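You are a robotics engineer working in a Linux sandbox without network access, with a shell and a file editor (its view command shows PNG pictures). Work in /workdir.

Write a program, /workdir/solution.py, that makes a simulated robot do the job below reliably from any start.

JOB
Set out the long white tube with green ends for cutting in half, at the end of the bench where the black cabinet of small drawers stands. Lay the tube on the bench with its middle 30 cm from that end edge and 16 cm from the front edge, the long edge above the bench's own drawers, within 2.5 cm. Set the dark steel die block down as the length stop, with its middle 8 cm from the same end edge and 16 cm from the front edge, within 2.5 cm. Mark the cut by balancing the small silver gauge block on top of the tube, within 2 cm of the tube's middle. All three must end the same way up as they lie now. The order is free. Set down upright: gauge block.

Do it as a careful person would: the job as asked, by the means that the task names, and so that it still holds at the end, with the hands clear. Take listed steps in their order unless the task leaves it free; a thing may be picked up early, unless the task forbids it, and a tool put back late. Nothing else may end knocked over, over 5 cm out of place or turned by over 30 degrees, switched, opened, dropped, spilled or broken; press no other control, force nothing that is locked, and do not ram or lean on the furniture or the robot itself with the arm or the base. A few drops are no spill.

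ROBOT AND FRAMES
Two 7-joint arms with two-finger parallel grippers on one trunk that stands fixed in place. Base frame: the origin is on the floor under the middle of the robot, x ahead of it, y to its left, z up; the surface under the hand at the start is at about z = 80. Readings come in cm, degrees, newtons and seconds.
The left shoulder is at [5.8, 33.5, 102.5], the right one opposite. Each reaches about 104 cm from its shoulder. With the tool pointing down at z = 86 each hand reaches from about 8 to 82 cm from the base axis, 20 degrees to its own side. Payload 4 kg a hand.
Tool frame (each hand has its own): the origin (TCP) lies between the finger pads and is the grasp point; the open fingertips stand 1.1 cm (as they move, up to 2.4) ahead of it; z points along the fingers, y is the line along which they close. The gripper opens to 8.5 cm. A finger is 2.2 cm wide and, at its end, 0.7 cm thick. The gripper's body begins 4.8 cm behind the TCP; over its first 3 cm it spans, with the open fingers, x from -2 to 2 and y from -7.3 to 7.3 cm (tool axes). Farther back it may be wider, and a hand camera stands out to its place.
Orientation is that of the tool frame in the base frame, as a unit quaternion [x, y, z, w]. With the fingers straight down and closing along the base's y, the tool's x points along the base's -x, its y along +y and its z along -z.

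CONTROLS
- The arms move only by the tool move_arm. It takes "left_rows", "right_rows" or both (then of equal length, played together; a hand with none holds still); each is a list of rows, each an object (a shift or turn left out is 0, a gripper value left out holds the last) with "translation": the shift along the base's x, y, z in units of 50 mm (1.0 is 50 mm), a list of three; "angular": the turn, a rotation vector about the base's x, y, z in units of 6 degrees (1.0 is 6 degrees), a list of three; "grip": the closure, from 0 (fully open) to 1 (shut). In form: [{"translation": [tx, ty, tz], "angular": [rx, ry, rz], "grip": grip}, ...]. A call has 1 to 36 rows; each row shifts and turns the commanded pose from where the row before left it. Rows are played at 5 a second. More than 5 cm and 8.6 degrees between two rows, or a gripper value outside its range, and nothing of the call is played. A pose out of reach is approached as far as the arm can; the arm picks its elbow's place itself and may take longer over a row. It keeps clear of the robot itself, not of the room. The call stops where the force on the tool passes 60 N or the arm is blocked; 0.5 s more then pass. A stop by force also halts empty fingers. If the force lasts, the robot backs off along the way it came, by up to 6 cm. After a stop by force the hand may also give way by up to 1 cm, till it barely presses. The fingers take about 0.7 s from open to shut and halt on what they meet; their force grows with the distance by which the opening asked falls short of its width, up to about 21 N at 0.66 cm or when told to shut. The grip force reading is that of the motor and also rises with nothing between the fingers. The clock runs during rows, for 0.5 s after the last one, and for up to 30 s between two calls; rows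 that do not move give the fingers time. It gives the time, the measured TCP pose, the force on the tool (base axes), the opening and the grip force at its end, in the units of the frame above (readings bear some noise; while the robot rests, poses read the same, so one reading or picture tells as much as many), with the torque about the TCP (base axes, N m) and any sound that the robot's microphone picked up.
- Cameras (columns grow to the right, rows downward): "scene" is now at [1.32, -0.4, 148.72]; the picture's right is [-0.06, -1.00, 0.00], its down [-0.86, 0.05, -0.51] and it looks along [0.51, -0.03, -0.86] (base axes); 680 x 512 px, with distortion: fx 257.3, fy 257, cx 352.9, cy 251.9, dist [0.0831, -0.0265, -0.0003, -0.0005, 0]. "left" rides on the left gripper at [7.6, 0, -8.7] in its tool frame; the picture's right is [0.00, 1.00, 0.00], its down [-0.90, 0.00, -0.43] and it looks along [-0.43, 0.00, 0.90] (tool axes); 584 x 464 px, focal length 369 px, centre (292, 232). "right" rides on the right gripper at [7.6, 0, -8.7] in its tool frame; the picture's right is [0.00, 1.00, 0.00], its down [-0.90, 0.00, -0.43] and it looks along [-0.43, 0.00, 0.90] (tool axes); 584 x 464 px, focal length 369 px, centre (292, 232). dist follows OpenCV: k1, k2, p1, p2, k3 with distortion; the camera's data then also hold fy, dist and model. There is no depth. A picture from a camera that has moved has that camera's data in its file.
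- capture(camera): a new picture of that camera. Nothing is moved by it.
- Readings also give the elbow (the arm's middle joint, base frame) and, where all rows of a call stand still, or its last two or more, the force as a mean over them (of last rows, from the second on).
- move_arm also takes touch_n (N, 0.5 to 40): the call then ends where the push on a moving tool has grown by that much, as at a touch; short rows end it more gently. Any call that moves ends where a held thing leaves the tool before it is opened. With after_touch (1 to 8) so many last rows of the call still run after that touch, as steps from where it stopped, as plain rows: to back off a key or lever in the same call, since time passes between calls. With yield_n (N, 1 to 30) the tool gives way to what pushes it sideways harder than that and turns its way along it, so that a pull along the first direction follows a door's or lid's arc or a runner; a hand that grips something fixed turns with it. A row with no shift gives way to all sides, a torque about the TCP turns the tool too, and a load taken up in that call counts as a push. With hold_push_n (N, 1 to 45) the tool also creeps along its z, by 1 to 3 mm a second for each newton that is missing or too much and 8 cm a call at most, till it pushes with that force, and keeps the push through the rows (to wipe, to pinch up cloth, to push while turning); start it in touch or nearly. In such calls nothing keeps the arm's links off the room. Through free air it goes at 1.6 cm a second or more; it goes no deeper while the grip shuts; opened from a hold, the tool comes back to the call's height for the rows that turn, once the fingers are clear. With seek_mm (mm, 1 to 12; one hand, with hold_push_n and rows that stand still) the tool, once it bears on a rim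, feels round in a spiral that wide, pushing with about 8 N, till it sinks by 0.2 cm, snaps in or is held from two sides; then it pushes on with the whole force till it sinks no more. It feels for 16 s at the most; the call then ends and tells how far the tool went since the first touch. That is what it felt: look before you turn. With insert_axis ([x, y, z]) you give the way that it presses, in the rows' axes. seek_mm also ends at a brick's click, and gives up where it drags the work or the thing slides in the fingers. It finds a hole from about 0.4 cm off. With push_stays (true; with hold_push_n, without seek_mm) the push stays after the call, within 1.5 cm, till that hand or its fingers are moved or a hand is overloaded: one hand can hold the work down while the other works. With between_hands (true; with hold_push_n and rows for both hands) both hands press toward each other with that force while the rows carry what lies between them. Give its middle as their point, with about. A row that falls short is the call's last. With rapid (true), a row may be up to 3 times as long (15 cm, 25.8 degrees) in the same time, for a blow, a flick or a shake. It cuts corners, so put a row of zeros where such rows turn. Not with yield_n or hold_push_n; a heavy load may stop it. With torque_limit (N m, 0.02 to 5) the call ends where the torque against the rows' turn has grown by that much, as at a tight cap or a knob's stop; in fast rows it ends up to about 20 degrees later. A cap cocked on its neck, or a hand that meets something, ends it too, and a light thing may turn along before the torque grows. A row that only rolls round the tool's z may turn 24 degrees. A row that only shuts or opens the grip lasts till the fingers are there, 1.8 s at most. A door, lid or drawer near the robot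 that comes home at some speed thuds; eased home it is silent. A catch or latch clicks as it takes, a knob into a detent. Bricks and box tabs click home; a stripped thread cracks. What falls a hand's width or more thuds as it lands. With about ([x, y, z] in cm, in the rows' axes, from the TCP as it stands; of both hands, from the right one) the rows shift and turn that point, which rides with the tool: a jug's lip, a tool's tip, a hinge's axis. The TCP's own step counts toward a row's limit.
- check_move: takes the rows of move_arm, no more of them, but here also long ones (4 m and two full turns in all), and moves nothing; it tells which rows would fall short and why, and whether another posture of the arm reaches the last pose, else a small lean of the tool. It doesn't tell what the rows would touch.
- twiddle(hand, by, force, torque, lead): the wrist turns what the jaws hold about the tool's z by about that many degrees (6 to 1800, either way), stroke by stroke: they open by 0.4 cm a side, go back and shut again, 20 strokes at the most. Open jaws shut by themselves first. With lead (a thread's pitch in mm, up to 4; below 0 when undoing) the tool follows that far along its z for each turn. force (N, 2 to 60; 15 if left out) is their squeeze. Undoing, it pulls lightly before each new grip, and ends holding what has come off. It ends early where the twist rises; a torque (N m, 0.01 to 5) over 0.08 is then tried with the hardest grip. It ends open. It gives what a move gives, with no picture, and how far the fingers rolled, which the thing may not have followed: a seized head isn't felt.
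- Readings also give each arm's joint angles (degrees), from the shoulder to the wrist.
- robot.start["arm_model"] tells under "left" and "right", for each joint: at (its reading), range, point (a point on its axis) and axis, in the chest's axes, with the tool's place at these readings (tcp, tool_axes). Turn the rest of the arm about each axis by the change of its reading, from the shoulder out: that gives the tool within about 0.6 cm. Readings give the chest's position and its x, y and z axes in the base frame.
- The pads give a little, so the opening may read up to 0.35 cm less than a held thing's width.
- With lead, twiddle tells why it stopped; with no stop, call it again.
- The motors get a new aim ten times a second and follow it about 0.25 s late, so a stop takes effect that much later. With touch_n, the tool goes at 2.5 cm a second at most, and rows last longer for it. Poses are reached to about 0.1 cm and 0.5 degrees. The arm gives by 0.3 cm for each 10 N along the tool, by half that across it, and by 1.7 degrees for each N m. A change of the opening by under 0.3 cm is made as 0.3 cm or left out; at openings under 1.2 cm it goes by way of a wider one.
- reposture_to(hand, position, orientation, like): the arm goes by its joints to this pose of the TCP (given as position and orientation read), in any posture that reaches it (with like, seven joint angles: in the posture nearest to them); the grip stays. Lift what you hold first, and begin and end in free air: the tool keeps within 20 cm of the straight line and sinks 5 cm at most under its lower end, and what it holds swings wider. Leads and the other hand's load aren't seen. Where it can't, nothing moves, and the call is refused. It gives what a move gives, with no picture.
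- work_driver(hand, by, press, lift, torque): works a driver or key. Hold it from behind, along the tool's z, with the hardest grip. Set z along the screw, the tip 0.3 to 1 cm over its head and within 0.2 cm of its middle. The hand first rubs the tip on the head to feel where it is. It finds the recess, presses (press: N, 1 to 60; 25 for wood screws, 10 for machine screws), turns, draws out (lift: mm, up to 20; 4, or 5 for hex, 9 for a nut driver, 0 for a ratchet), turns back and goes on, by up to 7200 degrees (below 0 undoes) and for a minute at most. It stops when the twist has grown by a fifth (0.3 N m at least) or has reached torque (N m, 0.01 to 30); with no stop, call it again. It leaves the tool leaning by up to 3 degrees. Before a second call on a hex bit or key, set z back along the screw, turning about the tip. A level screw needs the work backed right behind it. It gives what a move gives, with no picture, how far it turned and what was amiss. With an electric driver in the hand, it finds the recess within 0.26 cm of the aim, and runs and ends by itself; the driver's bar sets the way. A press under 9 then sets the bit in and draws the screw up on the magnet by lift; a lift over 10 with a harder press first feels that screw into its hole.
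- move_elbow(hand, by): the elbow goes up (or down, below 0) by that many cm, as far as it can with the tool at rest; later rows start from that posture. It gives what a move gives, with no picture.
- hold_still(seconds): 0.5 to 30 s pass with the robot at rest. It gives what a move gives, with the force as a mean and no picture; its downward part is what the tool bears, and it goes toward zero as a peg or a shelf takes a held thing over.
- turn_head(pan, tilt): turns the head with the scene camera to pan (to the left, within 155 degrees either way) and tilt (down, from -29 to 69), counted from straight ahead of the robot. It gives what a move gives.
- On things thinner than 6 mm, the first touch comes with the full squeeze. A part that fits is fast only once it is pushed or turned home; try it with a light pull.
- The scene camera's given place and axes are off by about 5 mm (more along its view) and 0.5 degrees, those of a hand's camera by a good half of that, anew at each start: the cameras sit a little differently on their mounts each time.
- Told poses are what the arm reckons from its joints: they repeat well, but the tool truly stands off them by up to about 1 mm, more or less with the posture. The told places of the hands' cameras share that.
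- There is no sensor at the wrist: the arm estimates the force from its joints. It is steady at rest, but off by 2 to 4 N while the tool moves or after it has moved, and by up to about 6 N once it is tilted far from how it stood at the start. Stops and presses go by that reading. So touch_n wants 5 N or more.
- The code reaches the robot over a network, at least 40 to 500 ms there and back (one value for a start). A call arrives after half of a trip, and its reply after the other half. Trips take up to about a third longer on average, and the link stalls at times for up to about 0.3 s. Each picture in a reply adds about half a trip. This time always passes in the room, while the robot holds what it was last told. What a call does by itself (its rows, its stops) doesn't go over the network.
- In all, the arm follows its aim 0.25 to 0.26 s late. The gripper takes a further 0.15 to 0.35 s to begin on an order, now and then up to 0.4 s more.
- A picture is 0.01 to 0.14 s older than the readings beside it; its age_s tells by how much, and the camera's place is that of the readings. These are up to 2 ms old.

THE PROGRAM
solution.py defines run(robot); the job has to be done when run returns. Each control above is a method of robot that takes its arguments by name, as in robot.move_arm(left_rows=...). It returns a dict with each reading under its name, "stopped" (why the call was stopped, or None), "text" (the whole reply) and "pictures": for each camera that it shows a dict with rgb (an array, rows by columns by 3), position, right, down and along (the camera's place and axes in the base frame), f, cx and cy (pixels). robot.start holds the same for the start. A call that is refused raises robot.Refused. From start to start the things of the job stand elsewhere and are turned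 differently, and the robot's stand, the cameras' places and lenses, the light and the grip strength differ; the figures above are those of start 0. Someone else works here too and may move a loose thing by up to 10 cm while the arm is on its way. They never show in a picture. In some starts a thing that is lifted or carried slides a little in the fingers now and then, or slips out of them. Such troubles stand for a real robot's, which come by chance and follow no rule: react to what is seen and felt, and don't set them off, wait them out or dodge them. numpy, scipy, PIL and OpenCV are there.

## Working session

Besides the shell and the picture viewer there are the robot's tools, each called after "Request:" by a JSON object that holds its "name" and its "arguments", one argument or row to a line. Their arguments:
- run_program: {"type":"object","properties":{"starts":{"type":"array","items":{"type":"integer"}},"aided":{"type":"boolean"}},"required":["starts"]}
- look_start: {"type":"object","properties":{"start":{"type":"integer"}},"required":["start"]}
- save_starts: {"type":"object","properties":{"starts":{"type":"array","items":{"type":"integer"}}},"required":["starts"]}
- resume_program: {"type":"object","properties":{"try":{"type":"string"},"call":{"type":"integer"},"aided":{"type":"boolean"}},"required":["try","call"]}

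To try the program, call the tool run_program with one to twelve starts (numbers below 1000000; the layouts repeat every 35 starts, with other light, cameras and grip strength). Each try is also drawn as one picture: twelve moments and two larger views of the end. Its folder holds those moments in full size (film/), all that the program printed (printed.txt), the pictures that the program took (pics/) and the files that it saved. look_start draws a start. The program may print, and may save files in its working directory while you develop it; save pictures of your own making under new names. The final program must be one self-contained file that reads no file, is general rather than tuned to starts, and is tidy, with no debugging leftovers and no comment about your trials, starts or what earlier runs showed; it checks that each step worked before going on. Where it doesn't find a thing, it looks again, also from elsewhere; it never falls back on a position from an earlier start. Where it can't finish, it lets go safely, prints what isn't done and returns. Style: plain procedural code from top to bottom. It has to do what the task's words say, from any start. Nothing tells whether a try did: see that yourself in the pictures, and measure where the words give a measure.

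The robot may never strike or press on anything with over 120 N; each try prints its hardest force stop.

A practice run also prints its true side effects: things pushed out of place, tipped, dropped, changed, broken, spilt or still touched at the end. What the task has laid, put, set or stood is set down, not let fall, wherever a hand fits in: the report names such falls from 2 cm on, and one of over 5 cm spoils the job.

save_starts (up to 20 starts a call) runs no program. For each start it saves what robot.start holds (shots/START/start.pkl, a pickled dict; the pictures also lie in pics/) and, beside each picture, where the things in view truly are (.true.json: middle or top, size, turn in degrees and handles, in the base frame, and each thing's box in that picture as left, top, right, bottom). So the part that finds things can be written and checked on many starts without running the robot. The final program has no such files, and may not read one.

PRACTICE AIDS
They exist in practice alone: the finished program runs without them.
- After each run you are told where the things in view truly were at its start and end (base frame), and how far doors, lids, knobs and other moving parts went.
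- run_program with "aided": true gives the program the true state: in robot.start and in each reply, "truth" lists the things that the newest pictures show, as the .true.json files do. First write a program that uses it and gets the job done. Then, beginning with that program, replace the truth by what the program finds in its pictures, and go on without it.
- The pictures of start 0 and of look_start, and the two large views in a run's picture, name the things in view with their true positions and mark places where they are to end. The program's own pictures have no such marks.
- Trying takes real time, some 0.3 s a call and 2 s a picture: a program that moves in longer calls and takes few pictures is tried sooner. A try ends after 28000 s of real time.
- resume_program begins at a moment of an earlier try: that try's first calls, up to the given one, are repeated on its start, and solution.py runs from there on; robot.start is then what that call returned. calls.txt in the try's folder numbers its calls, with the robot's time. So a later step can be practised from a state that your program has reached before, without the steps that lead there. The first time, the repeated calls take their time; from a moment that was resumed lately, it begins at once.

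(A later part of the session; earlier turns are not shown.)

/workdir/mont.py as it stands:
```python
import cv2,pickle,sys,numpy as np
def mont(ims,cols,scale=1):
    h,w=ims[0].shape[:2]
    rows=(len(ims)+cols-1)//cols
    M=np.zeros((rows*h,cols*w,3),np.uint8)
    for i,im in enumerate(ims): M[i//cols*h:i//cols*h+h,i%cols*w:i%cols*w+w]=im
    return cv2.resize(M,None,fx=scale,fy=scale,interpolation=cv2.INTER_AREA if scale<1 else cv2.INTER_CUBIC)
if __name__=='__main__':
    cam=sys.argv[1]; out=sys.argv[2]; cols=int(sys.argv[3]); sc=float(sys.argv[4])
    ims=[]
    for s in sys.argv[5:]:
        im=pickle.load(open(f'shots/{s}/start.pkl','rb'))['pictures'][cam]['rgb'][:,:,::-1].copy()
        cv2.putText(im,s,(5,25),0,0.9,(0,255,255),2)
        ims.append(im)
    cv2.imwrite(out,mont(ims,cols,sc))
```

View /workdir/view/a.png

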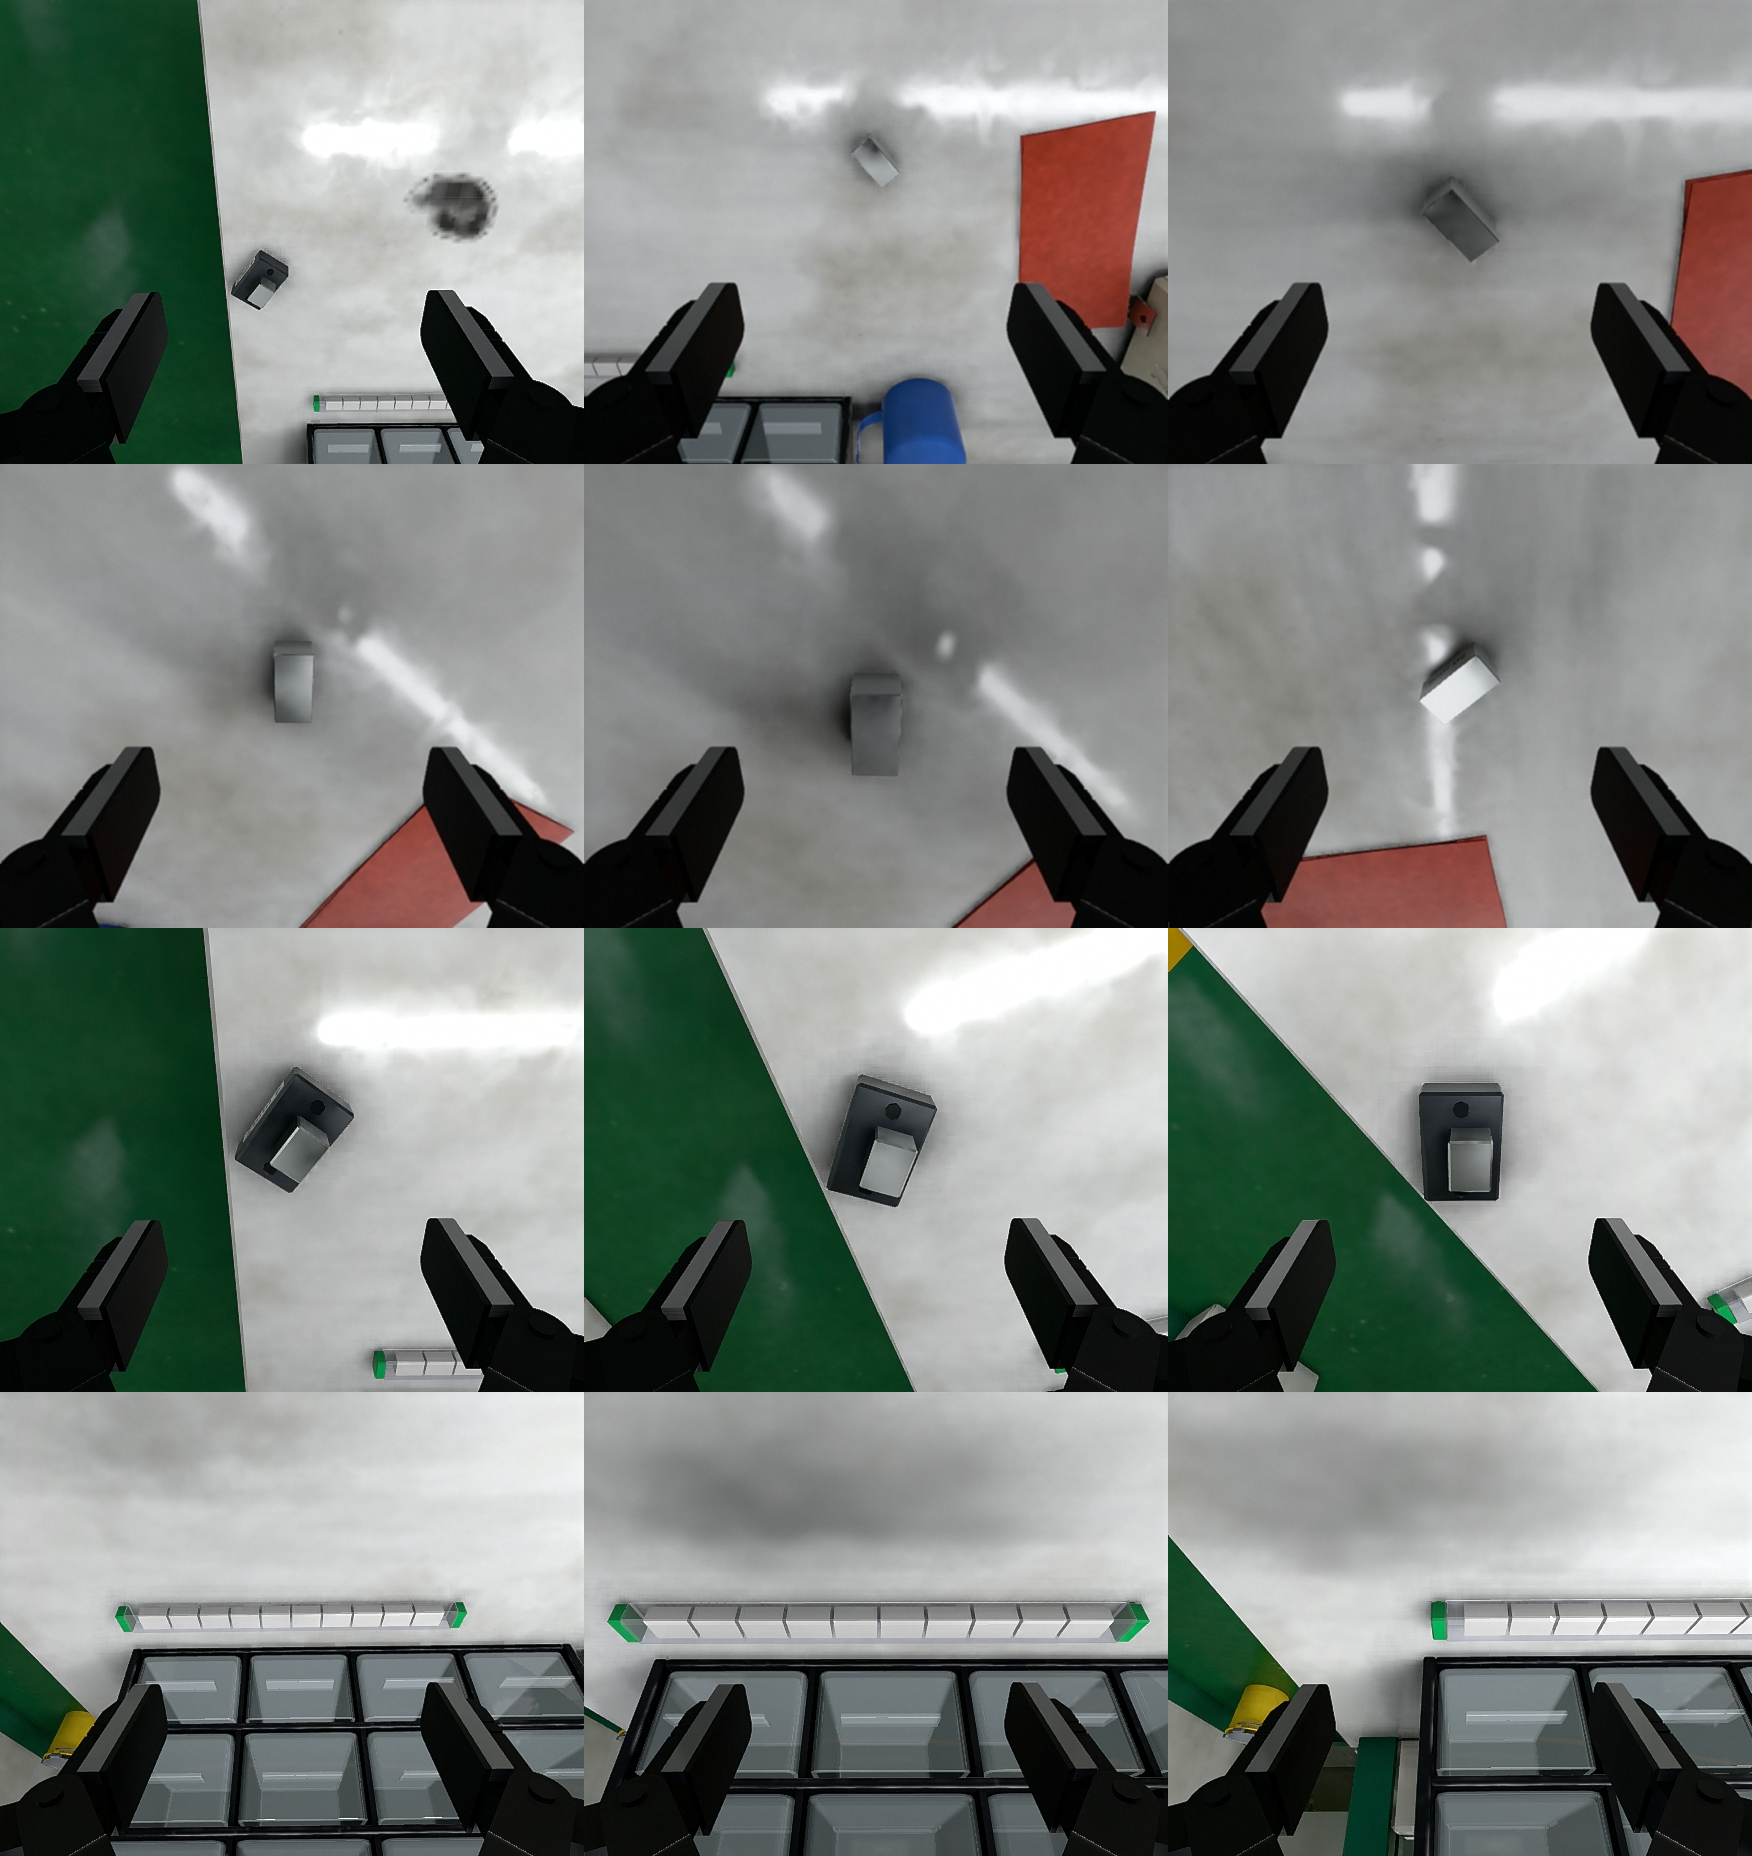

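```bash
cd /workdir; cat > vlib.py <<'E'
import numpy as np, cv2, json, pickle
def load(base):
    d=json.load(open(base+'.json'))
    for k in('position','right','down','along','dist'):
        if k in d: d[k]=np.array(d[k],float)
    d['rgb']=cv2.imread(base+'.png')[:,:,::-1].copy()
    return d
def project(p,P):
    d=np.asarray(P,float)-p['position']
    z=np.maximum(d@p['along'],1e-3); x=d@p['right']/z; y=d@p['down']/z
    if 'dist' in p:
        k1,k2,p1,p2,k3=p['dist']; r=np.minimum(x*x+y*y,3.0); g=1+r*(k1+r*(k2+r*k3))
        x,y=x*g+2*p1*x*y+p2*(r+2*x*x), y*g+p1*(r+2*y*y)+2*p2*x*y
    return np.stack([p['cx']+p['f']*x,p['cy']+p.get('fy',p['f'])*y],-1)
def back(p,uv,z):
    uv=np.asarray(uv,float).reshape(-1,2)
    K=np.array([[p['f'],0,p['cx']],[0,p.get('fy',p['f']),p['cy']],[0,0,1]])
    n=cv2.undistortPoints(uv.reshape(-1,1,2),K,p.get('dist',np.zeros(5))).reshape(-1,2)
    d=n[:,:1]*p['right']+n[:,1:]*p['down']+p['along']
    return p['position']+d*((z-p['position'][2])/d[:,2])[:,None]
def ortho(p,x0,x1,y0,y1,z,res):
    X,Y=np.meshgrid(np.arange(x1,x0,-res),np.arange(y1,y0,-res),indexing='ij')
    uv=project(p,np.stack([X,Y,np.full_like(X,z)],-1)).astype(np.float32)
    return cv2.remap(p['rgb'],uv[...,0],uv[...,1],cv2.INTER_LINEAR)
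E
python3 - <<'E'
from vlib import *
from mont import mont
ims=[]
for n in ['053_right','055_right','058_right']:
    p=load('runs/005_start22/pics/'+n); print(p['position'])
    c=project(p,[53.6,-25.7,82]).astype(int)
    im=p['rgb'][c[1]-80:c[1]+80,c[0]-80:c[0]+80,::-1]
    im=(255*(im/255.)**0.6).astype(np.uint8)
    ims.append(cv2.resize(im,None,fx=3.6,fy=3.6,interpolation=cv2.INTER_CUBIC))
for n in ['008_left','012_left','015_left']:
    p=load('runs/005_start22/pics/'+n)
    c=project(p,[52.8,22.5,81]).astype(int)
    im=p['rgb'][c[1]-80:c[1]+80,c[0]-80:c[0]+80,::-1]
    ims.append(cv2.resize(im,None,fx=3.6,fy=3.6,interpolation=cv2.INTER_CUBIC))
cv2.imwrite('view/a.png',mont(ims,3))
p=load('runs/005_start22/pics/064_right')
g=p['rgb'].mean(2)
for col in (150,300,400):
    r=250+np.argmax(g[250:,col]<60); print(back(p,[col,r-.5],80))
p=load('runs/005_start22/pics/003_right')
g=p['rgb'][...,0]
for r in (10,100,200,400):
    c=np.argmax(g[r,:]>100); print(back(p,[c-.5,r],80))
print(p['rgb'][100,200:218])
E
```

```text
[ 45.94 -25.63 100.61]
[ 46.27 -23.33  98.67]
[ 47.35 -21.07  98.72]
[[ 78.9552281  -14.62289088  80.        ]]
[[78.83885615 -4.91843192 80.        ]]
[[78.76165812  1.51924549 80.        ]]
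[[ 26.77627435 -29.9795796   80.        ]]
[[ 34.06127469 -29.9185205   80.        ]]
[[ 44.06674185 -29.83465985  80.        ]]
[[ 74.00413218 -29.58374014  80.        ]]
[[  9  49  24]
 [  9  49  23]
 [  9  49  23]
 [  9  49  24]
 [ 10  49  25]
 [ 11  43  22]
 [ 26  44  30]
 [164 170 165]
 [132 134 132]
 [163 165 163]
 [203 205 204]
 [196 198 197]
 [195 198 196]
 [195 198 197]
 [196 198 198]
 [196 198 198]
 [193 196 196]
 [194 196 195]]
```

View /workdir/view/a.png

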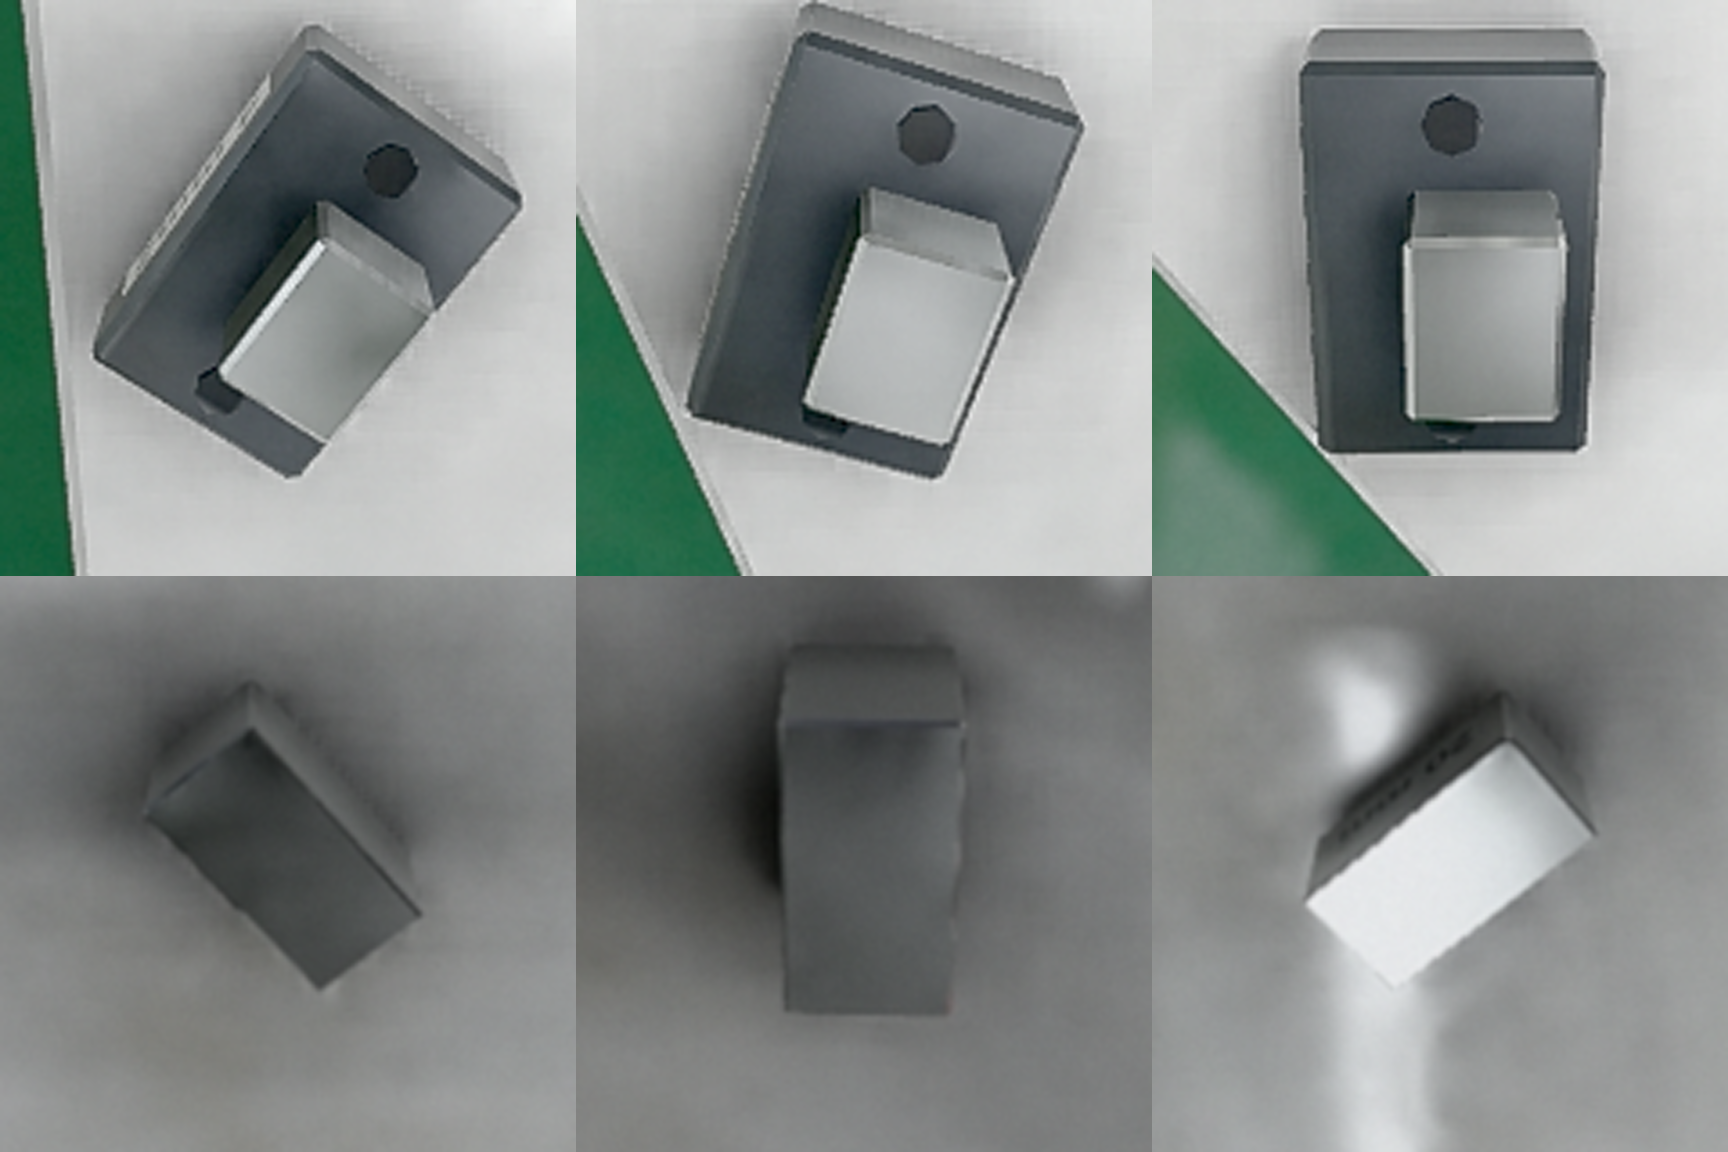

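```bash
cd /workdir; python3 - <<'E'
from vlib import *
from scipy.optimize import least_squares
# die geometry from hand-picked corner points in the zoomed crops
obs={'053_right':{'btop':[(316,50,-1,-1),(523,205,-1,1),(292,478,1,1),(95,357,1,-1)],'boss':[(320,238,-1,-1),(436,310,-1,1),(325,445,1,1),(215,373,1,-1)]},
'055_right':{'btop':[(802-576,33,-1,-1),(1085-576,122,-1,1),(940-576,480,1,1),(685-576,412,1,-1)],'boss':[(860-576,232,-1,-1),(1014-576,276,-1,1),(950-576,446,1,1),(802-576,405,1,-1)]},
'058_right':{'btop':[(1300-1152,62,-1,-1),(1607-1152,62,-1,1),(1587-1152,452,1,1),(1319-1152,452,1,-1)],'boss':[(1404-1152,237,-1,-1),(1566-1152,237,-1,1),(1560-1152,420,1,1),(1406-1152,420,1,-1)]}}
P={n:load('runs/005_start22/pics/'+n) for n in obs}
def res(q):
    x,y,a,h,bl,bw,bx,by,L,W=q; R=np.array([[np.cos(a),-np.sin(a)],[np.sin(a),np.cos(a)]]); out=[]
    for n,o in obs.items():
        c=project(P[n],[53.6,-25.7,82]).astype(int)
        for k,l in o.items():
            for u,v,sx,sy in l:
                loc=[sx*L/2,sy*W/2] if k=='btop' else [bx+sx*bl/2,by+sy*bw/2]
                w=R@loc+[x,y]
                out+=list(project(P[n],[*w,80+h if k=='btop' else 83.7])-(c-80+(np.array([u,v])+.5)/3.6-.5))
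    return out+[(L-6)*30,(W-4)*30]
r=least_squares(res,[53.6,-25.7,-.63,2,2.5,2,0,0,6,4]); print(r.x.round(2),np.abs(r.fun).max())
# clearances in the layouts
import os
for s in range(35):
    T={}
    for c in ['scene','left','right']:
        for t in json.load(open(f'shots/{s}/pics/000_{c}.true.json'))['things']: T.setdefault(t['name'],t)
    k=T.get('top right small parts cabinet drawer') or T.get('top third small parts cabinet drawer')
    cx=[t['centre'] for n,t in T.items() if 'cabinet' in n and ('right' in n or 'left' in n)]
    nm=[n for n,t in T.items() if 'cabinet' in n and ('right' in n or 'left' in n)]
    o=np.array([cx[0][0]-61.5,cx[0][1]-(15.5 if 'right' in nm[0] else 44.6)])
    tu,d,g=[np.array(T[n]['centre'][:2])-o for n in('shipping tube','crimp die','gauge block')]
    print(s,o.round(1),tu.round(1),d.round(1),g.round(1),'die-tube',np.hypot(d[0]-tu[0],max(0,tu[1]-13.6-d[1])).round(1))
E
```

```text
[ 53.64 -25.55  -0.62   1.51   2.57   1.99  -0.13   0.33   5.99   3.99] 1.4820617082189074
0 [ 20. -25.] [39.8 25.7] [28.3  7.7] [25.6 50.9] die-tube 12.3
1 [ 25. -30.] [35.8 25.8] [27.2  8.8] [28.4 50.2] die-tube 9.2
2 [ 25. -30.] [45.1 25.5] [26.2  6.6] [26.6 54. ] die-tube 19.6
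3 [ 25. -25.] [47.2 23.3] [26.5  3. ] [25.2 53. ] die-tube 21.8
4 [ 30. -25.] [41.  26.4] [29.6  4.1] [29.3 50. ] die-tube 14.3
5 [ 25. -35.] [34.4 27. ] [29.  8.] [30.7 55.8] die-tube 7.6
6 [ 25. -25.] [34.2 23.8] [26.2  7.4] [27.3 58.4] die-tube 8.5
7 [ 20. -30.] [37.8 26.1] [27.   6.2] [30.6 46.7] die-tube 12.5
8 [ 30. -30.] [45.2 26.7] [25.3 12. ] [27.6 57.8] die-tube 19.9
9 [ 25. -35.] [36.7 24.6] [29.  7.] [30.2 56.1] die-tube 8.7
10 [ 20. -30.] [46.8 26.5] [30.5  5.8] [28.5 53.7] die-tube 17.8
11 [ 20. -35.] [37.  26.7] [29.6  9.9] [28.2 58.5] die-tube 8.1
12 [ 20. -25.] [35.3 26. ] [25.2  9.4] [26.6 59. ] die-tube 10.5
13 [ 20. -30.] [41.2 26.5] [25.8  8.7] [28.9 47.8] die-tube 16.0
14 [ 25. -30.] [34.8 23.7] [26.3  5.4] [30.  50.6] die-tube 9.7
15 [ 20. -35.] [34.7 26.2] [26.5  5.7] [28.8 52.6] die-tube 10.7
16 [ 25. -25.] [34.1 23.8] [26.9 10.5] [26.6 50.6] die-tube 7.2Traceback (most recent call last):
  File "<stdin>", line 28, in <module>
IndexError: list index out of range
```

```bash
cd /workdir; cat > vis.py <<'E'
import cv2
import numpy as np
from scipy.spatial.transform import Rotation

BENCH_Z = 80.0
SIZE = {"tube": (27.2, 2.2, 1.4), "die": (6.0, 4.0, 1.6), "block": (3.5, 1.8, 2.0)}


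def heading(degrees):
    return np.array([np.cos(np.radians(degrees)), np.sin(np.radians(degrees))])


def lifted(xy, z):
    xy = np.asarray(xy, float)
    return np.concatenate([xy, np.full(xy.shape[:-1] + (1,), z)], -1)


def project(pic, points):
    d = points - pic["position"]
    depth = np.maximum(d @ pic["along"], 1e-3)
    x, y = d @ pic["right"] / depth, d @ pic["down"] / depth
    if "dist" in pic:
        k1, k2, p1, p2, k3 = pic["dist"]
        r = np.minimum(x * x + y * y, 3.0)
        gain = 1 + r * (k1 + r * (k2 + r * k3))
        x, y = (x * gain + 2 * p1 * x * y + p2 * (r + 2 * x * x),
                y * gain + 2 * p2 * x * y + p1 * (r + 2 * y * y))
    return np.stack([pic["cx"] + pic["f"] * x, pic["cy"] + pic.get("fy", pic["f"]) * y], -1)


def sample(image, pic, points):
    uv = np.clip(project(pic, points), -50, 2000).astype(np.float32)
    return cv2.remap(image, uv[..., 0], uv[..., 1], cv2.INTER_LINEAR)


def grid(centre, half_x, half_y, step):
    xs = centre[0] + np.arange(-half_x, half_x + step / 2, step)
    ys = centre[1] + np.arange(-half_y, half_y + step / 2, step)
    return np.stack(np.meshgrid(xs, ys, indexing="ij"), -1)


def prepare(pic, tcp, axes, width):
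    pic = dict(pic)
    rgb = pic["rgb"].astype(np.float32)
    free = np.zeros(rgb.shape[:2], np.uint8)
    free[3:-3, 3:-3] = 1
    for side in (-1, 1):
        for inner, outer, back, front in ((width / 2 - 0.3, width / 2 + 1.4, -3.0, 2.6 - 0.0165 * width ** 2),
                                          (width / 2 - 0.3, 7.6, -5.0, -1.5)):
            corners = np.array([[x, side * y, z] for x in (-1.5, 1.5) for y in (inner, outer) for z in (back, front)])
            hull = cv2.convexHull(project(pic, tcp + corners @ axes.T).astype(np.int32))
            cv2.fillConvexPoly(free, hull, 0)
    pic["free"] = free.astype(np.float32)
    pic["grey"] = rgb.mean(2)
    level = np.log(pic["grey"] + 25)
    sharp = cv2.GaussianBlur(level, (0, 0), 0.9) - cv2.GaussianBlur(level, (0, 0), 2.5)
    pic["slope"] = np.dstack([cv2.Sobel(sharp, cv2.CV_32F, 1, 0), cv2.Sobel(sharp, cv2.CV_32F, 0, 1)]) * pic["free"][..., None] / 8
    return pic


def edge_score(pic, size, floor, centres, yaw, spacing=0.2):
    """How well the visible edges of a box at each of these centres lie on sharp edges of the picture."""
    length, width, height = size
    a, b = heading(yaw) * length / 2, heading(yaw + 90) * width / 2
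    middle = centres.mean(0)
    corners = [a + b, b - a, -a - b, a - b]
    total, weights = 0.0, 0.0
    for p, q in zip(corners, corners[1:] + corners[:1]):
        outward = (p + q) / np.linalg.norm(p + q)
        eye = pic["position"] - lifted(middle + (p + q) / 2, floor)
        side_shows = eye[:2] @ outward / eye[2] * height > 0.25
        count = max(4, int(np.linalg.norm(q - p) / spacing))
        line = p + np.linspace(0.08, 0.92, count)[:, None] * (q - p)
        for z, weight in ((floor + height, 1.0), (floor, 0.4))[:1 + side_shows]:
            ends = project(pic, lifted(middle + np.array([p, q]), z))
            normal = (ends[1] - ends[0])[::-1] * [1, -1]
            across = sample(pic["slope"], pic, lifted(centres[:, None] + line, z)) @ (normal / np.linalg.norm(normal))
            strength = np.mean([np.abs(part.mean(1)) for part in np.array_split(across, 2, axis=1)], 0)
            total = total + weight * strength / (strength + 0.008)
            weights += weight
    return total / weights


def rectangles(pic, size, floor, centre, radius, keep=12):
    """Likely places of the top face of a box, from a map of the picture at that face's height."""
    step = 0.1
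    length, width, height = size
    cells = grid(centre, radius, radius, step)
    points = lifted(cells, floor + height)
    slope = sample(pic["slope"], pic, points)
    axis_x, axis_y = (project(pic, points + shift) - project(pic, points) for shift in ([step, 0, 0], [0, step, 0]))
    gx, gy = ((slope * d).sum(-1) / np.linalg.norm(d, axis=-1) for d in (axis_x, axis_y))
    gx, gy = gx.astype(np.float32), gy.astype(np.float32)
    best, best_yaw = np.zeros(gx.shape, np.float32), np.zeros(gx.shape)
    for yaw in range(0, 180, 5):
        score = 0.0
        for turn, extent, offset in ((yaw, length, width / 2), (yaw + 90, width, length / 2)):
            along, normal = heading(turn), heading(turn + 90)
            reach = int(0.42 * extent / step)
            kernel = np.zeros((2 * reach + 1, 2 * reach + 1), np.float32)
            for t in np.linspace(-reach, reach, 2 * reach + 1):
                kernel[tuple(np.round(reach + t * along).astype(int))] += 1 / (2 * reach + 1)
            strength = np.abs(cv2.filter2D(gx * np.float32(normal[0]) + gy * np.float32(normal[1]), -1, kernel))
            strength = cv2.dilate(strength / (strength + 0.008), np.ones((2, 2), np.uint8))
            for sign in (-1, 1):
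                score = score + np.roll(strength, tuple(np.round(sign * normal * offset / step).astype(int)), (0, 1))
        best_yaw[score > best] = yaw
        best = np.maximum(best, score)
    peaks = np.argwhere((best == cv2.dilate(best, np.ones((7, 7), np.uint8))) & (best > 0.8))
    peaks = sorted(map(tuple, peaks), key=lambda cell: -best[cell])
    return [(cells[cell], best_yaw[cell]) for cell in peaks]


def refine(pic, size, floor, xy, yaw):
    for reach, step, turns in ((0.3, 0.075, (-6, -3, 0, 3, 6)), (0.06, 0.03, (-2, -1, 0, 1, 2))):
        centres = grid(xy, reach, reach, step).reshape(-1, 2)
        scores = np.array([edge_score(pic, size, floor, centres, yaw + turn) for turn in turns])
        i, j = np.unravel_index(scores.argmax(), scores.shape)
        xy, yaw = centres[j], yaw + turns[i]
    return xy, yaw, scores.max()
E
cat > t1.py <<'E'
from vis import *
import pickle,json,time,sys
def truth(s):
    T={}
    for c in ['scene','left','right']:
        for t in json.load(open(f'shots/{s}/pics/000_{c}.true.json'))['things']: T.setdefault(t['name'],t)
    return T
def startpic(s,h):
    d=pickle.load(open(f'shots/{s}/start.pkl','rb'))
    return prepare(d['pictures'][h],np.array(d[h+'_position']),Rotation.from_quat(d[h+'_orientation']).as_matrix(),d[h+'_width'])
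if __name__=='__main__':
  for kind,h,n in (('block','left','gauge block'),('die','right','crimp die')):
    for s in range(35):
        p=startpic(s,h); t=truth(s)[n]; c=np.array(t['centre'][:2]); t0=time.time()
        c0=c+[-3,0]
        cand=[k for k in rectangles(p,SIZE[kind],80,c0,18) if abs(k[0]-c0).max()<14][:12]
        R=sorted([refine(p,SIZE[kind],80,*k)+(i,) for i,k in enumerate(cand)],key=lambda r:-r[2])
        b=R[0]; o=[r for r in R if np.linalg.norm(r[0]-b[0])>1.5]
        print(kind,s,(b[0]-c).round(2),round((b[1]-t['yaw']+90)%180-90,1),'score %.2f rank %d second %.2f other %.2f'%(b[2],b[3],R[1][2],o[0][2] if o else 0),'%.2fs'%(time.time()-t0),project(p,np.array(t['centre'])).round())
E
python3 t1.py
```

```text
block 0 [0.33 0.2 ] 1.0 score 0.92 rank 0 second 0.59 other 0.59 0.51s [301. 116.]
block 1 [ 0.35 -0.04] -5.0 score 0.81 rank 2 second 0.78 other 0.78 0.49s [316. 179.]
block 2 [ 0.33 -0.29] 0.0 score 0.78 rank 0 second 0.64 other 0.64 0.49s [388. 202.]
block 3 [0.2 0.1] 0.0 score 0.90 rank 0 second 0.66 other 0.60 0.49s [396. 147.]
block 4 [-0.4  -0.17] -3.0 score 0.82 rank 2 second 0.79 other 0.79 0.51s [375. 242.]
block 5 [-0.1  -0.63] 0.0 score 0.90 rank 0 second 0.63 other 0.63 0.53s [417. 242.]
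block 6 [-0.27 -0.13] 1.0 score 0.86 rank 0 second 0.69 other 0.64 0.50s [442. 239.]
block 7 [ 6.85 -8.67] -52.0 score 0.80 rank 0 second 0.79 other 0.79 0.53s [329. 196.]
block 8 [-0.53  0.13] 0.0 score 0.73 rank 0 second 0.58 other 0.58 0.54s [370. 289.]
block 9 [0.16 0.  ] 3.0 score 0.86 rank 0 second 0.66 other 0.66 0.54s [367. 228.]
block 10 [-0.3   0.38] -1.0 score 0.77 rank 0 second 0.56 other 0.52 0.53s [415. 109.]
block 11 [-0.3  -0.13] -1.0 score 0.79 rank 0 second 0.64 other 0.64 0.54s [476.  85.]
block 12 [-0.03 -0.27] 0.0 score 0.76 rank 0 second 0.62 other 0.62 0.51s [435. 173.]
block 13 [ 0.23 -0.13] 1.0 score 0.84 rank 0 second 0.61 other 0.61 0.51s [307. 124.]
block 14 [ 0.37 -0.17] -2.0 score 0.77 rank 0 second 0.61 other 0.61 0.52s [340. 188.]
block 15 [-0.13 -0.22] 1.0 score 0.85 rank 0 second 0.65 other 0.65 0.51s [378. 167.]
block 16 [-0.42  0.23] 0.0 score 0.72 rank 0 second 0.63 other 0.63 0.53s [342. 222.]
block 17 [-0.2  0.6] 4.0 score 0.68 rank 0 second 0.63 other 0.63 0.53s [365. 264.]
block 18 [  4.8  -13.63] 35.0 score 0.74 rank 1 second 0.74 other 0.61 0.54s [431. 316.]
block 19 [ 0.   -0.47] 1.0 score 0.83 rank 1 second 0.79 other 0.79 0.53s [395.  68.]
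block 20 [ 0.03 -0.44] -2.0 score 0.75 rank 0 second 0.61 other 0.61 0.55s [410. 213.]
block 21 [0.   0.27] 1.0 score 0.90 rank 0 second 0.62 other 0.59 0.51s [339. 161.]
block 22 [-0.63 -0.13] -1.0 score 0.84 rank 0 second 0.57 other 0.57 0.51s [357. 175.]
block 23 [-0.02  0.1 ] -4.0 score 0.70 rank 1 second 0.70 other 0.60 0.52s [415. 253.]
block 24 [-0.14  0.03] 0.0 score 0.84 rank 0 second 0.60 other 0.60 0.50s [411. 238.]
block 25 [ 0.2  -0.25] -1.0 score 0.83 rank 0 second 0.63 other 0.63 0.50s [425. 223.]
block 26 [  9.08 -13.37] 86.0 score 0.76 rank 0 second 0.76 other 0.75 0.52s [419. 211.]
block 27 [-0.05 -0.27] 2.0 score 0.84 rank 0 second 0.58 other 0.58 0.56s [418. 262.]
block 28 [ 0.03 -0.45] -1.0 score 0.85 rank 0 second 0.61 other 0.61 0.53s [443. 232.]
block 29 [-0.14 -0.17] -9.0 score 0.76 rank 0 second 0.63 other 0.63 0.51s [377. 224.]
block 30 [ 0.06 -0.17] -2.0 score 0.85 rank 0 second 0.65 other 0.63 0.50s [418. 248.]
block 31 [-0.17 -0.17] 2.0 score 0.83 rank 0 second 0.64 other 0.57 0.49s [399. 262.]
block 32 [-0.13  0.  ] -1.0 score 0.80 rank 0 second 0.72 other 0.72 0.50s [351. 209.]
block 33 [-0.13 -0.2 ] -1.0 score 0.83 rank 0 second 0.63 other 0.63 0.50s [380. 164.]
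block 34 [0.03 0.23] 0.0 score 0.78 rank 0 second 0.59 other 0.59 0.51s [366. 267.]
die 0 [-0.03  0.33] 0.0 score 0.92 rank 0 second 0.83 other 0.83 0.58s [334. 136.]
die 1 [0.17 0.18] 0.0 score 0.86 rank 0 second 0.84 other 0.66 0.59s [352. 202.]
die 2 [ 0.23 -0.29] -1.0 score 0.88 rank 0 second 0.84 other 0.70 0.56s [370. 218.]
die 3 [0.05 0.25] 0.0 score 0.95 rank 0 second 0.84 other 0.84 0.57s [326. 190.]
die 4 [0.58 0.38] 0.0 score 0.92 rank 0 second 0.76 other 0.76 0.56s [338. 282.]
die 5 [-0.04 -0.17] 0.0 score 0.93 rank 0 second 0.82 other 0.82 0.57s [294. 244.]
die 6 [ 0.42 -0.33] 1.0 score 0.92 rank 0 second 0.76 other 0.72 0.58s [290. 229.]
die 7 [0.2 0.3] 0.0 score 0.88 rank 0 second 0.69 other 0.69 0.59s [304. 137.]
die 8 [0.16 0.13] 0.0 score 0.89 rank 0 second 0.69 other 0.69 0.62s [359. 216.]
die 9 [ 0.32 -0.33] 0.0 score 0.95 rank 0 second 0.90 other 0.72 0.58s [305. 226.]
die 10 [0.32 0.2 ] 1.0 score 0.92 rank 0 second 0.86 other 0.85 0.60s [354. 198.]
die 11 [0.02 0.53] 0.0 score 0.87 rank 0 second 0.86 other 0.71 0.63s [452. 160.]
die 12 [ 0.73 -0.14] 0.0 score 0.93 rank 0 second 0.74 other 0.74 0.57s [320. 169.]
die 13 [-0.27 -0.14] 0.0 score 0.90 rank 0 second 0.71 other 0.71 0.57s [270. 187.]
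die 14 [ 0.13 -0.52] 0.0 score 0.91 rank 0 second 0.87 other 0.76 0.59s [351. 200.]
die 15 [-0.05 -0.1 ] -1.0 score 0.90 rank 0 second 0.74 other 0.74 0.59s [365. 120.]
die 16 [-0.02  0.1 ] -1.0 score 0.92 rank 0 second 0.81 other 0.81 0.56s [348. 173.]
die 17 [ 0.07 -0.24] 0.0 score 0.94 rank 0 second 0.85 other 0.85 0.59s [333. 247.]
die 18 [-0.33 -0.37] 1.0 score 0.93 rank 0 second 0.84 other 0.80 0.58s [220. 259.]
die 19 [-0.07 -0.23] 0.0 score 0.93 rank 0 second 0.73 other 0.73 0.58s [300. 140.]
die 20 [0.08 0.29] 0.0 score 0.92 rank 0 second 0.78 other 0.71 0.62s [297. 163.]
die 21 [-0.02  0.1 ] 0.0 score 0.92 rank 0 second 0.70 other 0.70 0.60s [390. 129.]
die 22 [-0.03  0.23] 1.0 score 0.90 rank 0 second 0.80 other 0.80 0.59s [327. 232.]
die 23 [ 0.36 -1.17] -2.0 score 0.93 rank 0 second 0.81 other 0.81 0.58s [258. 312.]
die 24 [ 0.15 -0.1 ] 0.0 score 0.93 rank 0 second 0.87 other 0.71 0.58s [280. 212.]
die 25 [-0.09  0.33] 0.0 score 0.96 rank 0 second 0.87 other 0.86 0.60s [254. 194.]
die 26 [ 0.18 -0.44] 0.0 score 0.93 rank 0 second 0.89 other 0.89 0.60s [259. 241.]
die 27 [-0.09 -0.15] 0.0 score 0.91 rank 0 second 0.90 other 0.83 0.60s [350. 196.]
die 28 [ 0.18 -0.02] -2.0 score 0.90 rank 0 second 0.69 other 0.69 0.59s [312. 180.]
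die 29 [-0.2  0.4] -3.0 score 0.87 rank 0 second 0.84 other 0.66 0.61s [375. 221.]
die 30 [-0.02  0.25] 0.0 score 0.93 rank 0 second 0.89 other 0.72 0.60s [365. 191.]
die 31 [ 0.38 -0.45] 0.0 score 0.93 rank 0 second 0.93 other 0.82 0.59s [345. 221.]
die 32 [ 0.1 -0.2] 5.0 score 0.85 rank 0 second 0.72 other 0.72 0.58s [385. 144.]
die 33 [-0.1  0.3] 0.0 score 0.94 rank 0 second 0.93 other 0.73 0.60s [357. 178.]
die 34 [0.3  0.08] -3.0 score 0.89 rank 0 second 0.85 other 0.69 0.61s [426. 183.]
```

```bash
cd /workdir; cat > t2.py <<'E'
from t1 import *
def tips(pic,tcp,axes,width):
    grey=cv2.GaussianBlur(pic['rgb'].mean(2).astype(np.float32),(0,0),0.8)
    out=[]
    for side in(-1,1):
        u,v=np.round(project(pic,tcp+axes@[1.1,side*width/2,1.1])).astype(int)
        win=grey[v-30:v+70,u-40:u+41][:,::side]
        bg=np.median(win[:10]); 
        dark=(win<0.5*bg).astype(np.uint8)
        n,lab=cv2.connectedComponents(dark); m=lab==lab[80,70]
        top=np.argmax(m.sum(1)>=8)
        inner=np.mean([np.argmax(m[r]) for r in range(top+20,min(100,top+40))])
        out.append((u+side*(inner-40.5),v-30+top-.5,bg,m[:5].any() or m[:,:5].any()))
    return out
for s in range(35):
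    d=pickle.load(open(f'shots/{s}/start.pkl','rb')); h='left'
    p=d['pictures'][h]; tcp=np.array(d[h+'_position']); ax=Rotation.from_quat(d[h+'_orientation']).as_matrix()
    o=tips(p,tcp,ax,d[h+'_width'])
    t=truth(s)['gauge block']; c=np.array(t['centre'][:2]); q=startpic(s,h)
    b=refine(q,SIZE['block'],80,*refine(q,SIZE['block'],80,c,t['yaw'])[:2])
    nom=project(p,tcp+np.array([[1.1,-4.26,1.1],[1.1,4.26,1.1]])@ax.T)
    print(s,p['f'],(ax.T@(p['position']-tcp)).round(2),'du %.1f dv %.1f %.1f sep %.3f'%((o[0][0]+o[1][0]-nom[:,0].sum())/2,o[0][1]-nom[0,1],o[1][1]-nom[1,1],(o[1][0]-o[0][0])/(nom[1,0]-nom[0,0])),o[0][3] or o[1][3],(b[0]-c).round(2))
E
python3 t2.py
```

```text
0 368.8 [ 7.68  0.09 -8.71] du 13.3 dv 13.0 -30.2 sep 1.003 True [0.33 0.2 ]
1 368.8 [ 7.61 -0.12 -8.72] du -4.5 dv 12.2 12.9 sep 0.927 True [ 0.36 -0.07]
2 368.8 [ 7.51 -0.08 -8.73] du -4.1 dv 12.3 11.1 sep 0.933 False [ 0.33 -0.3 ]
3 368.8 [ 7.71  0.09 -8.71] du -1.6 dv 17.1 17.9 sep 0.997 False [0.2  0.11]
4 368.8 [ 7.76  0.07 -8.76] du -4.2 dv 0.3 -0.8 sep 0.949 False [-0.39 -0.17]
5 368.8 [ 7.55 -0.02 -8.72] du -9.3 dv 7.3 6.4 sep 0.938 False [-0.11 -0.63]
6 368.8 [ 7.55 -0.07 -8.74] du -5.3 dv 1.0 2.0 sep 0.982 False [-0.27 -0.12]
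7 368.8 [ 7.72 -0.01 -8.72] du -6.4 dv 14.3 14.9 sep 0.928 True [0.18 0.11]
8 368.8 [ 7.71  0.05 -8.72] du 8.0 dv -4.2 -23.5 sep 0.932 False [-0.54  0.12]
9 368.8 [ 7.51  0.08 -8.72] du 5.4 dv 12.0 -14.9 sep 0.986 False [0.15 0.03]
10 368.8 [ 7.63  0.11 -8.75] du 2.7 dv 5.6 7.7 sep 1.001 True [-0.3   0.36]
11 368.8 [ 7.74 -0.04 -8.75] du -5.3 dv 5.1 5.8 sep 0.736 True [-0.3  -0.12]
12 368.8 [ 7.52  0.08 -8.72] du -5.0 dv 5.6 4.8 sep 0.946 False [-0.03 -0.27]
13 368.8 [ 7.53 -0.02 -8.72] du -2.4 dv 8.0 8.6 sep 0.910 False [ 0.23 -0.12]
14 368.8 [ 7.52  0.   -8.76] du -1.3 dv 11.5 11.2 sep 0.923 False [ 0.36 -0.14]
15 368.8 [ 7.55  0.03 -8.7 ] du -4.1 dv -2.8 -0.8 sep 0.921 True [-0.12 -0.23]
16 368.8 [ 7.71  0.12 -8.75] du 15.8 dv 1.8 -30.9 sep 1.066 True [-0.44  0.23]
17 368.8 [ 7.73  0.11 -8.75] du 12.8 dv -1.4 -0.6 sep 0.997 False [-0.21  0.59]
18 368.8 [ 7.54  0.04 -8.69] du 17.2 dv -30.6 4.8 sep 0.826 True [-0.16 -0.69]
19 368.8 [ 7.55 -0.1  -8.7 ] du -2.1 dv 6.9 6.0 sep 0.770 True [ 0.   -0.46]
20 368.8 [ 7.61  0.15 -8.74] du -5.2 dv 1.3 1.4 sep 0.919 False [ 0.03 -0.46]
21 368.8 [ 7.59  0.08 -8.72] du 3.9 dv 9.2 11.2 sep 0.951 False [0.   0.27]
22 368.8 [ 7.7  -0.08 -8.73] du -3.3 dv -4.1 -3.2 sep 0.995 False [-0.63 -0.11]
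23 368.8 [ 7.61 -0.09 -8.71] du -2.3 dv 11.4 13.3 sep 1.010 False [-0.03  0.11]
24 368.8 [ 7.63  0.14 -8.75] du 2.5 dv 3.2 2.9 sep 0.955 False [-0.15  0.03]
25 368.8 [ 7.63 -0.13 -8.74] du -11.8 dv 12.2 11.8 sep 0.953 False [ 0.2  -0.23]
26 368.8 [ 7.7   0.1  -8.74] du 4.8 dv 11.9 10.7 sep 0.982 False [-0.23 -0.03]
27 368.8 [ 7.63  0.15 -8.73] du -3.7 dv 16.6 15.5 sep 0.988 False [-0.08 -0.27]
28 368.8 [ 7.62 -0.11 -8.74] du -2.3 dv 8.9 8.6 sep 0.903 False [ 0.03 -0.46]
29 368.8 [ 7.7   0.01 -8.72] du -0.8 dv 6.7 6.3 sep 0.939 False [-0.15 -0.2 ]
30 368.8 [ 7.54 -0.03 -8.74] du -4.2 dv 13.0 12.2 sep 0.962 False [ 0.05 -0.18]
31 368.8 [ 7.58  0.08 -8.72] du -1.8 dv -1.8 -0.7 sep 0.937 False [-0.18 -0.15]
32 368.8 [ 7.49  0.08 -8.75] du 1.8 dv 4.3 7.7 sep 0.975 False [-0.12  0.  ]
33 368.8 [ 7.6   0.15 -8.73] du -2.2 dv 4.3 5.5 sep 0.943 True [-0.12 -0.2 ]
34 368.8 [ 7.73  0.07 -8.72] du 0.1 dv 9.9 9.2 sep 0.986 False [0.03 0.23]
```

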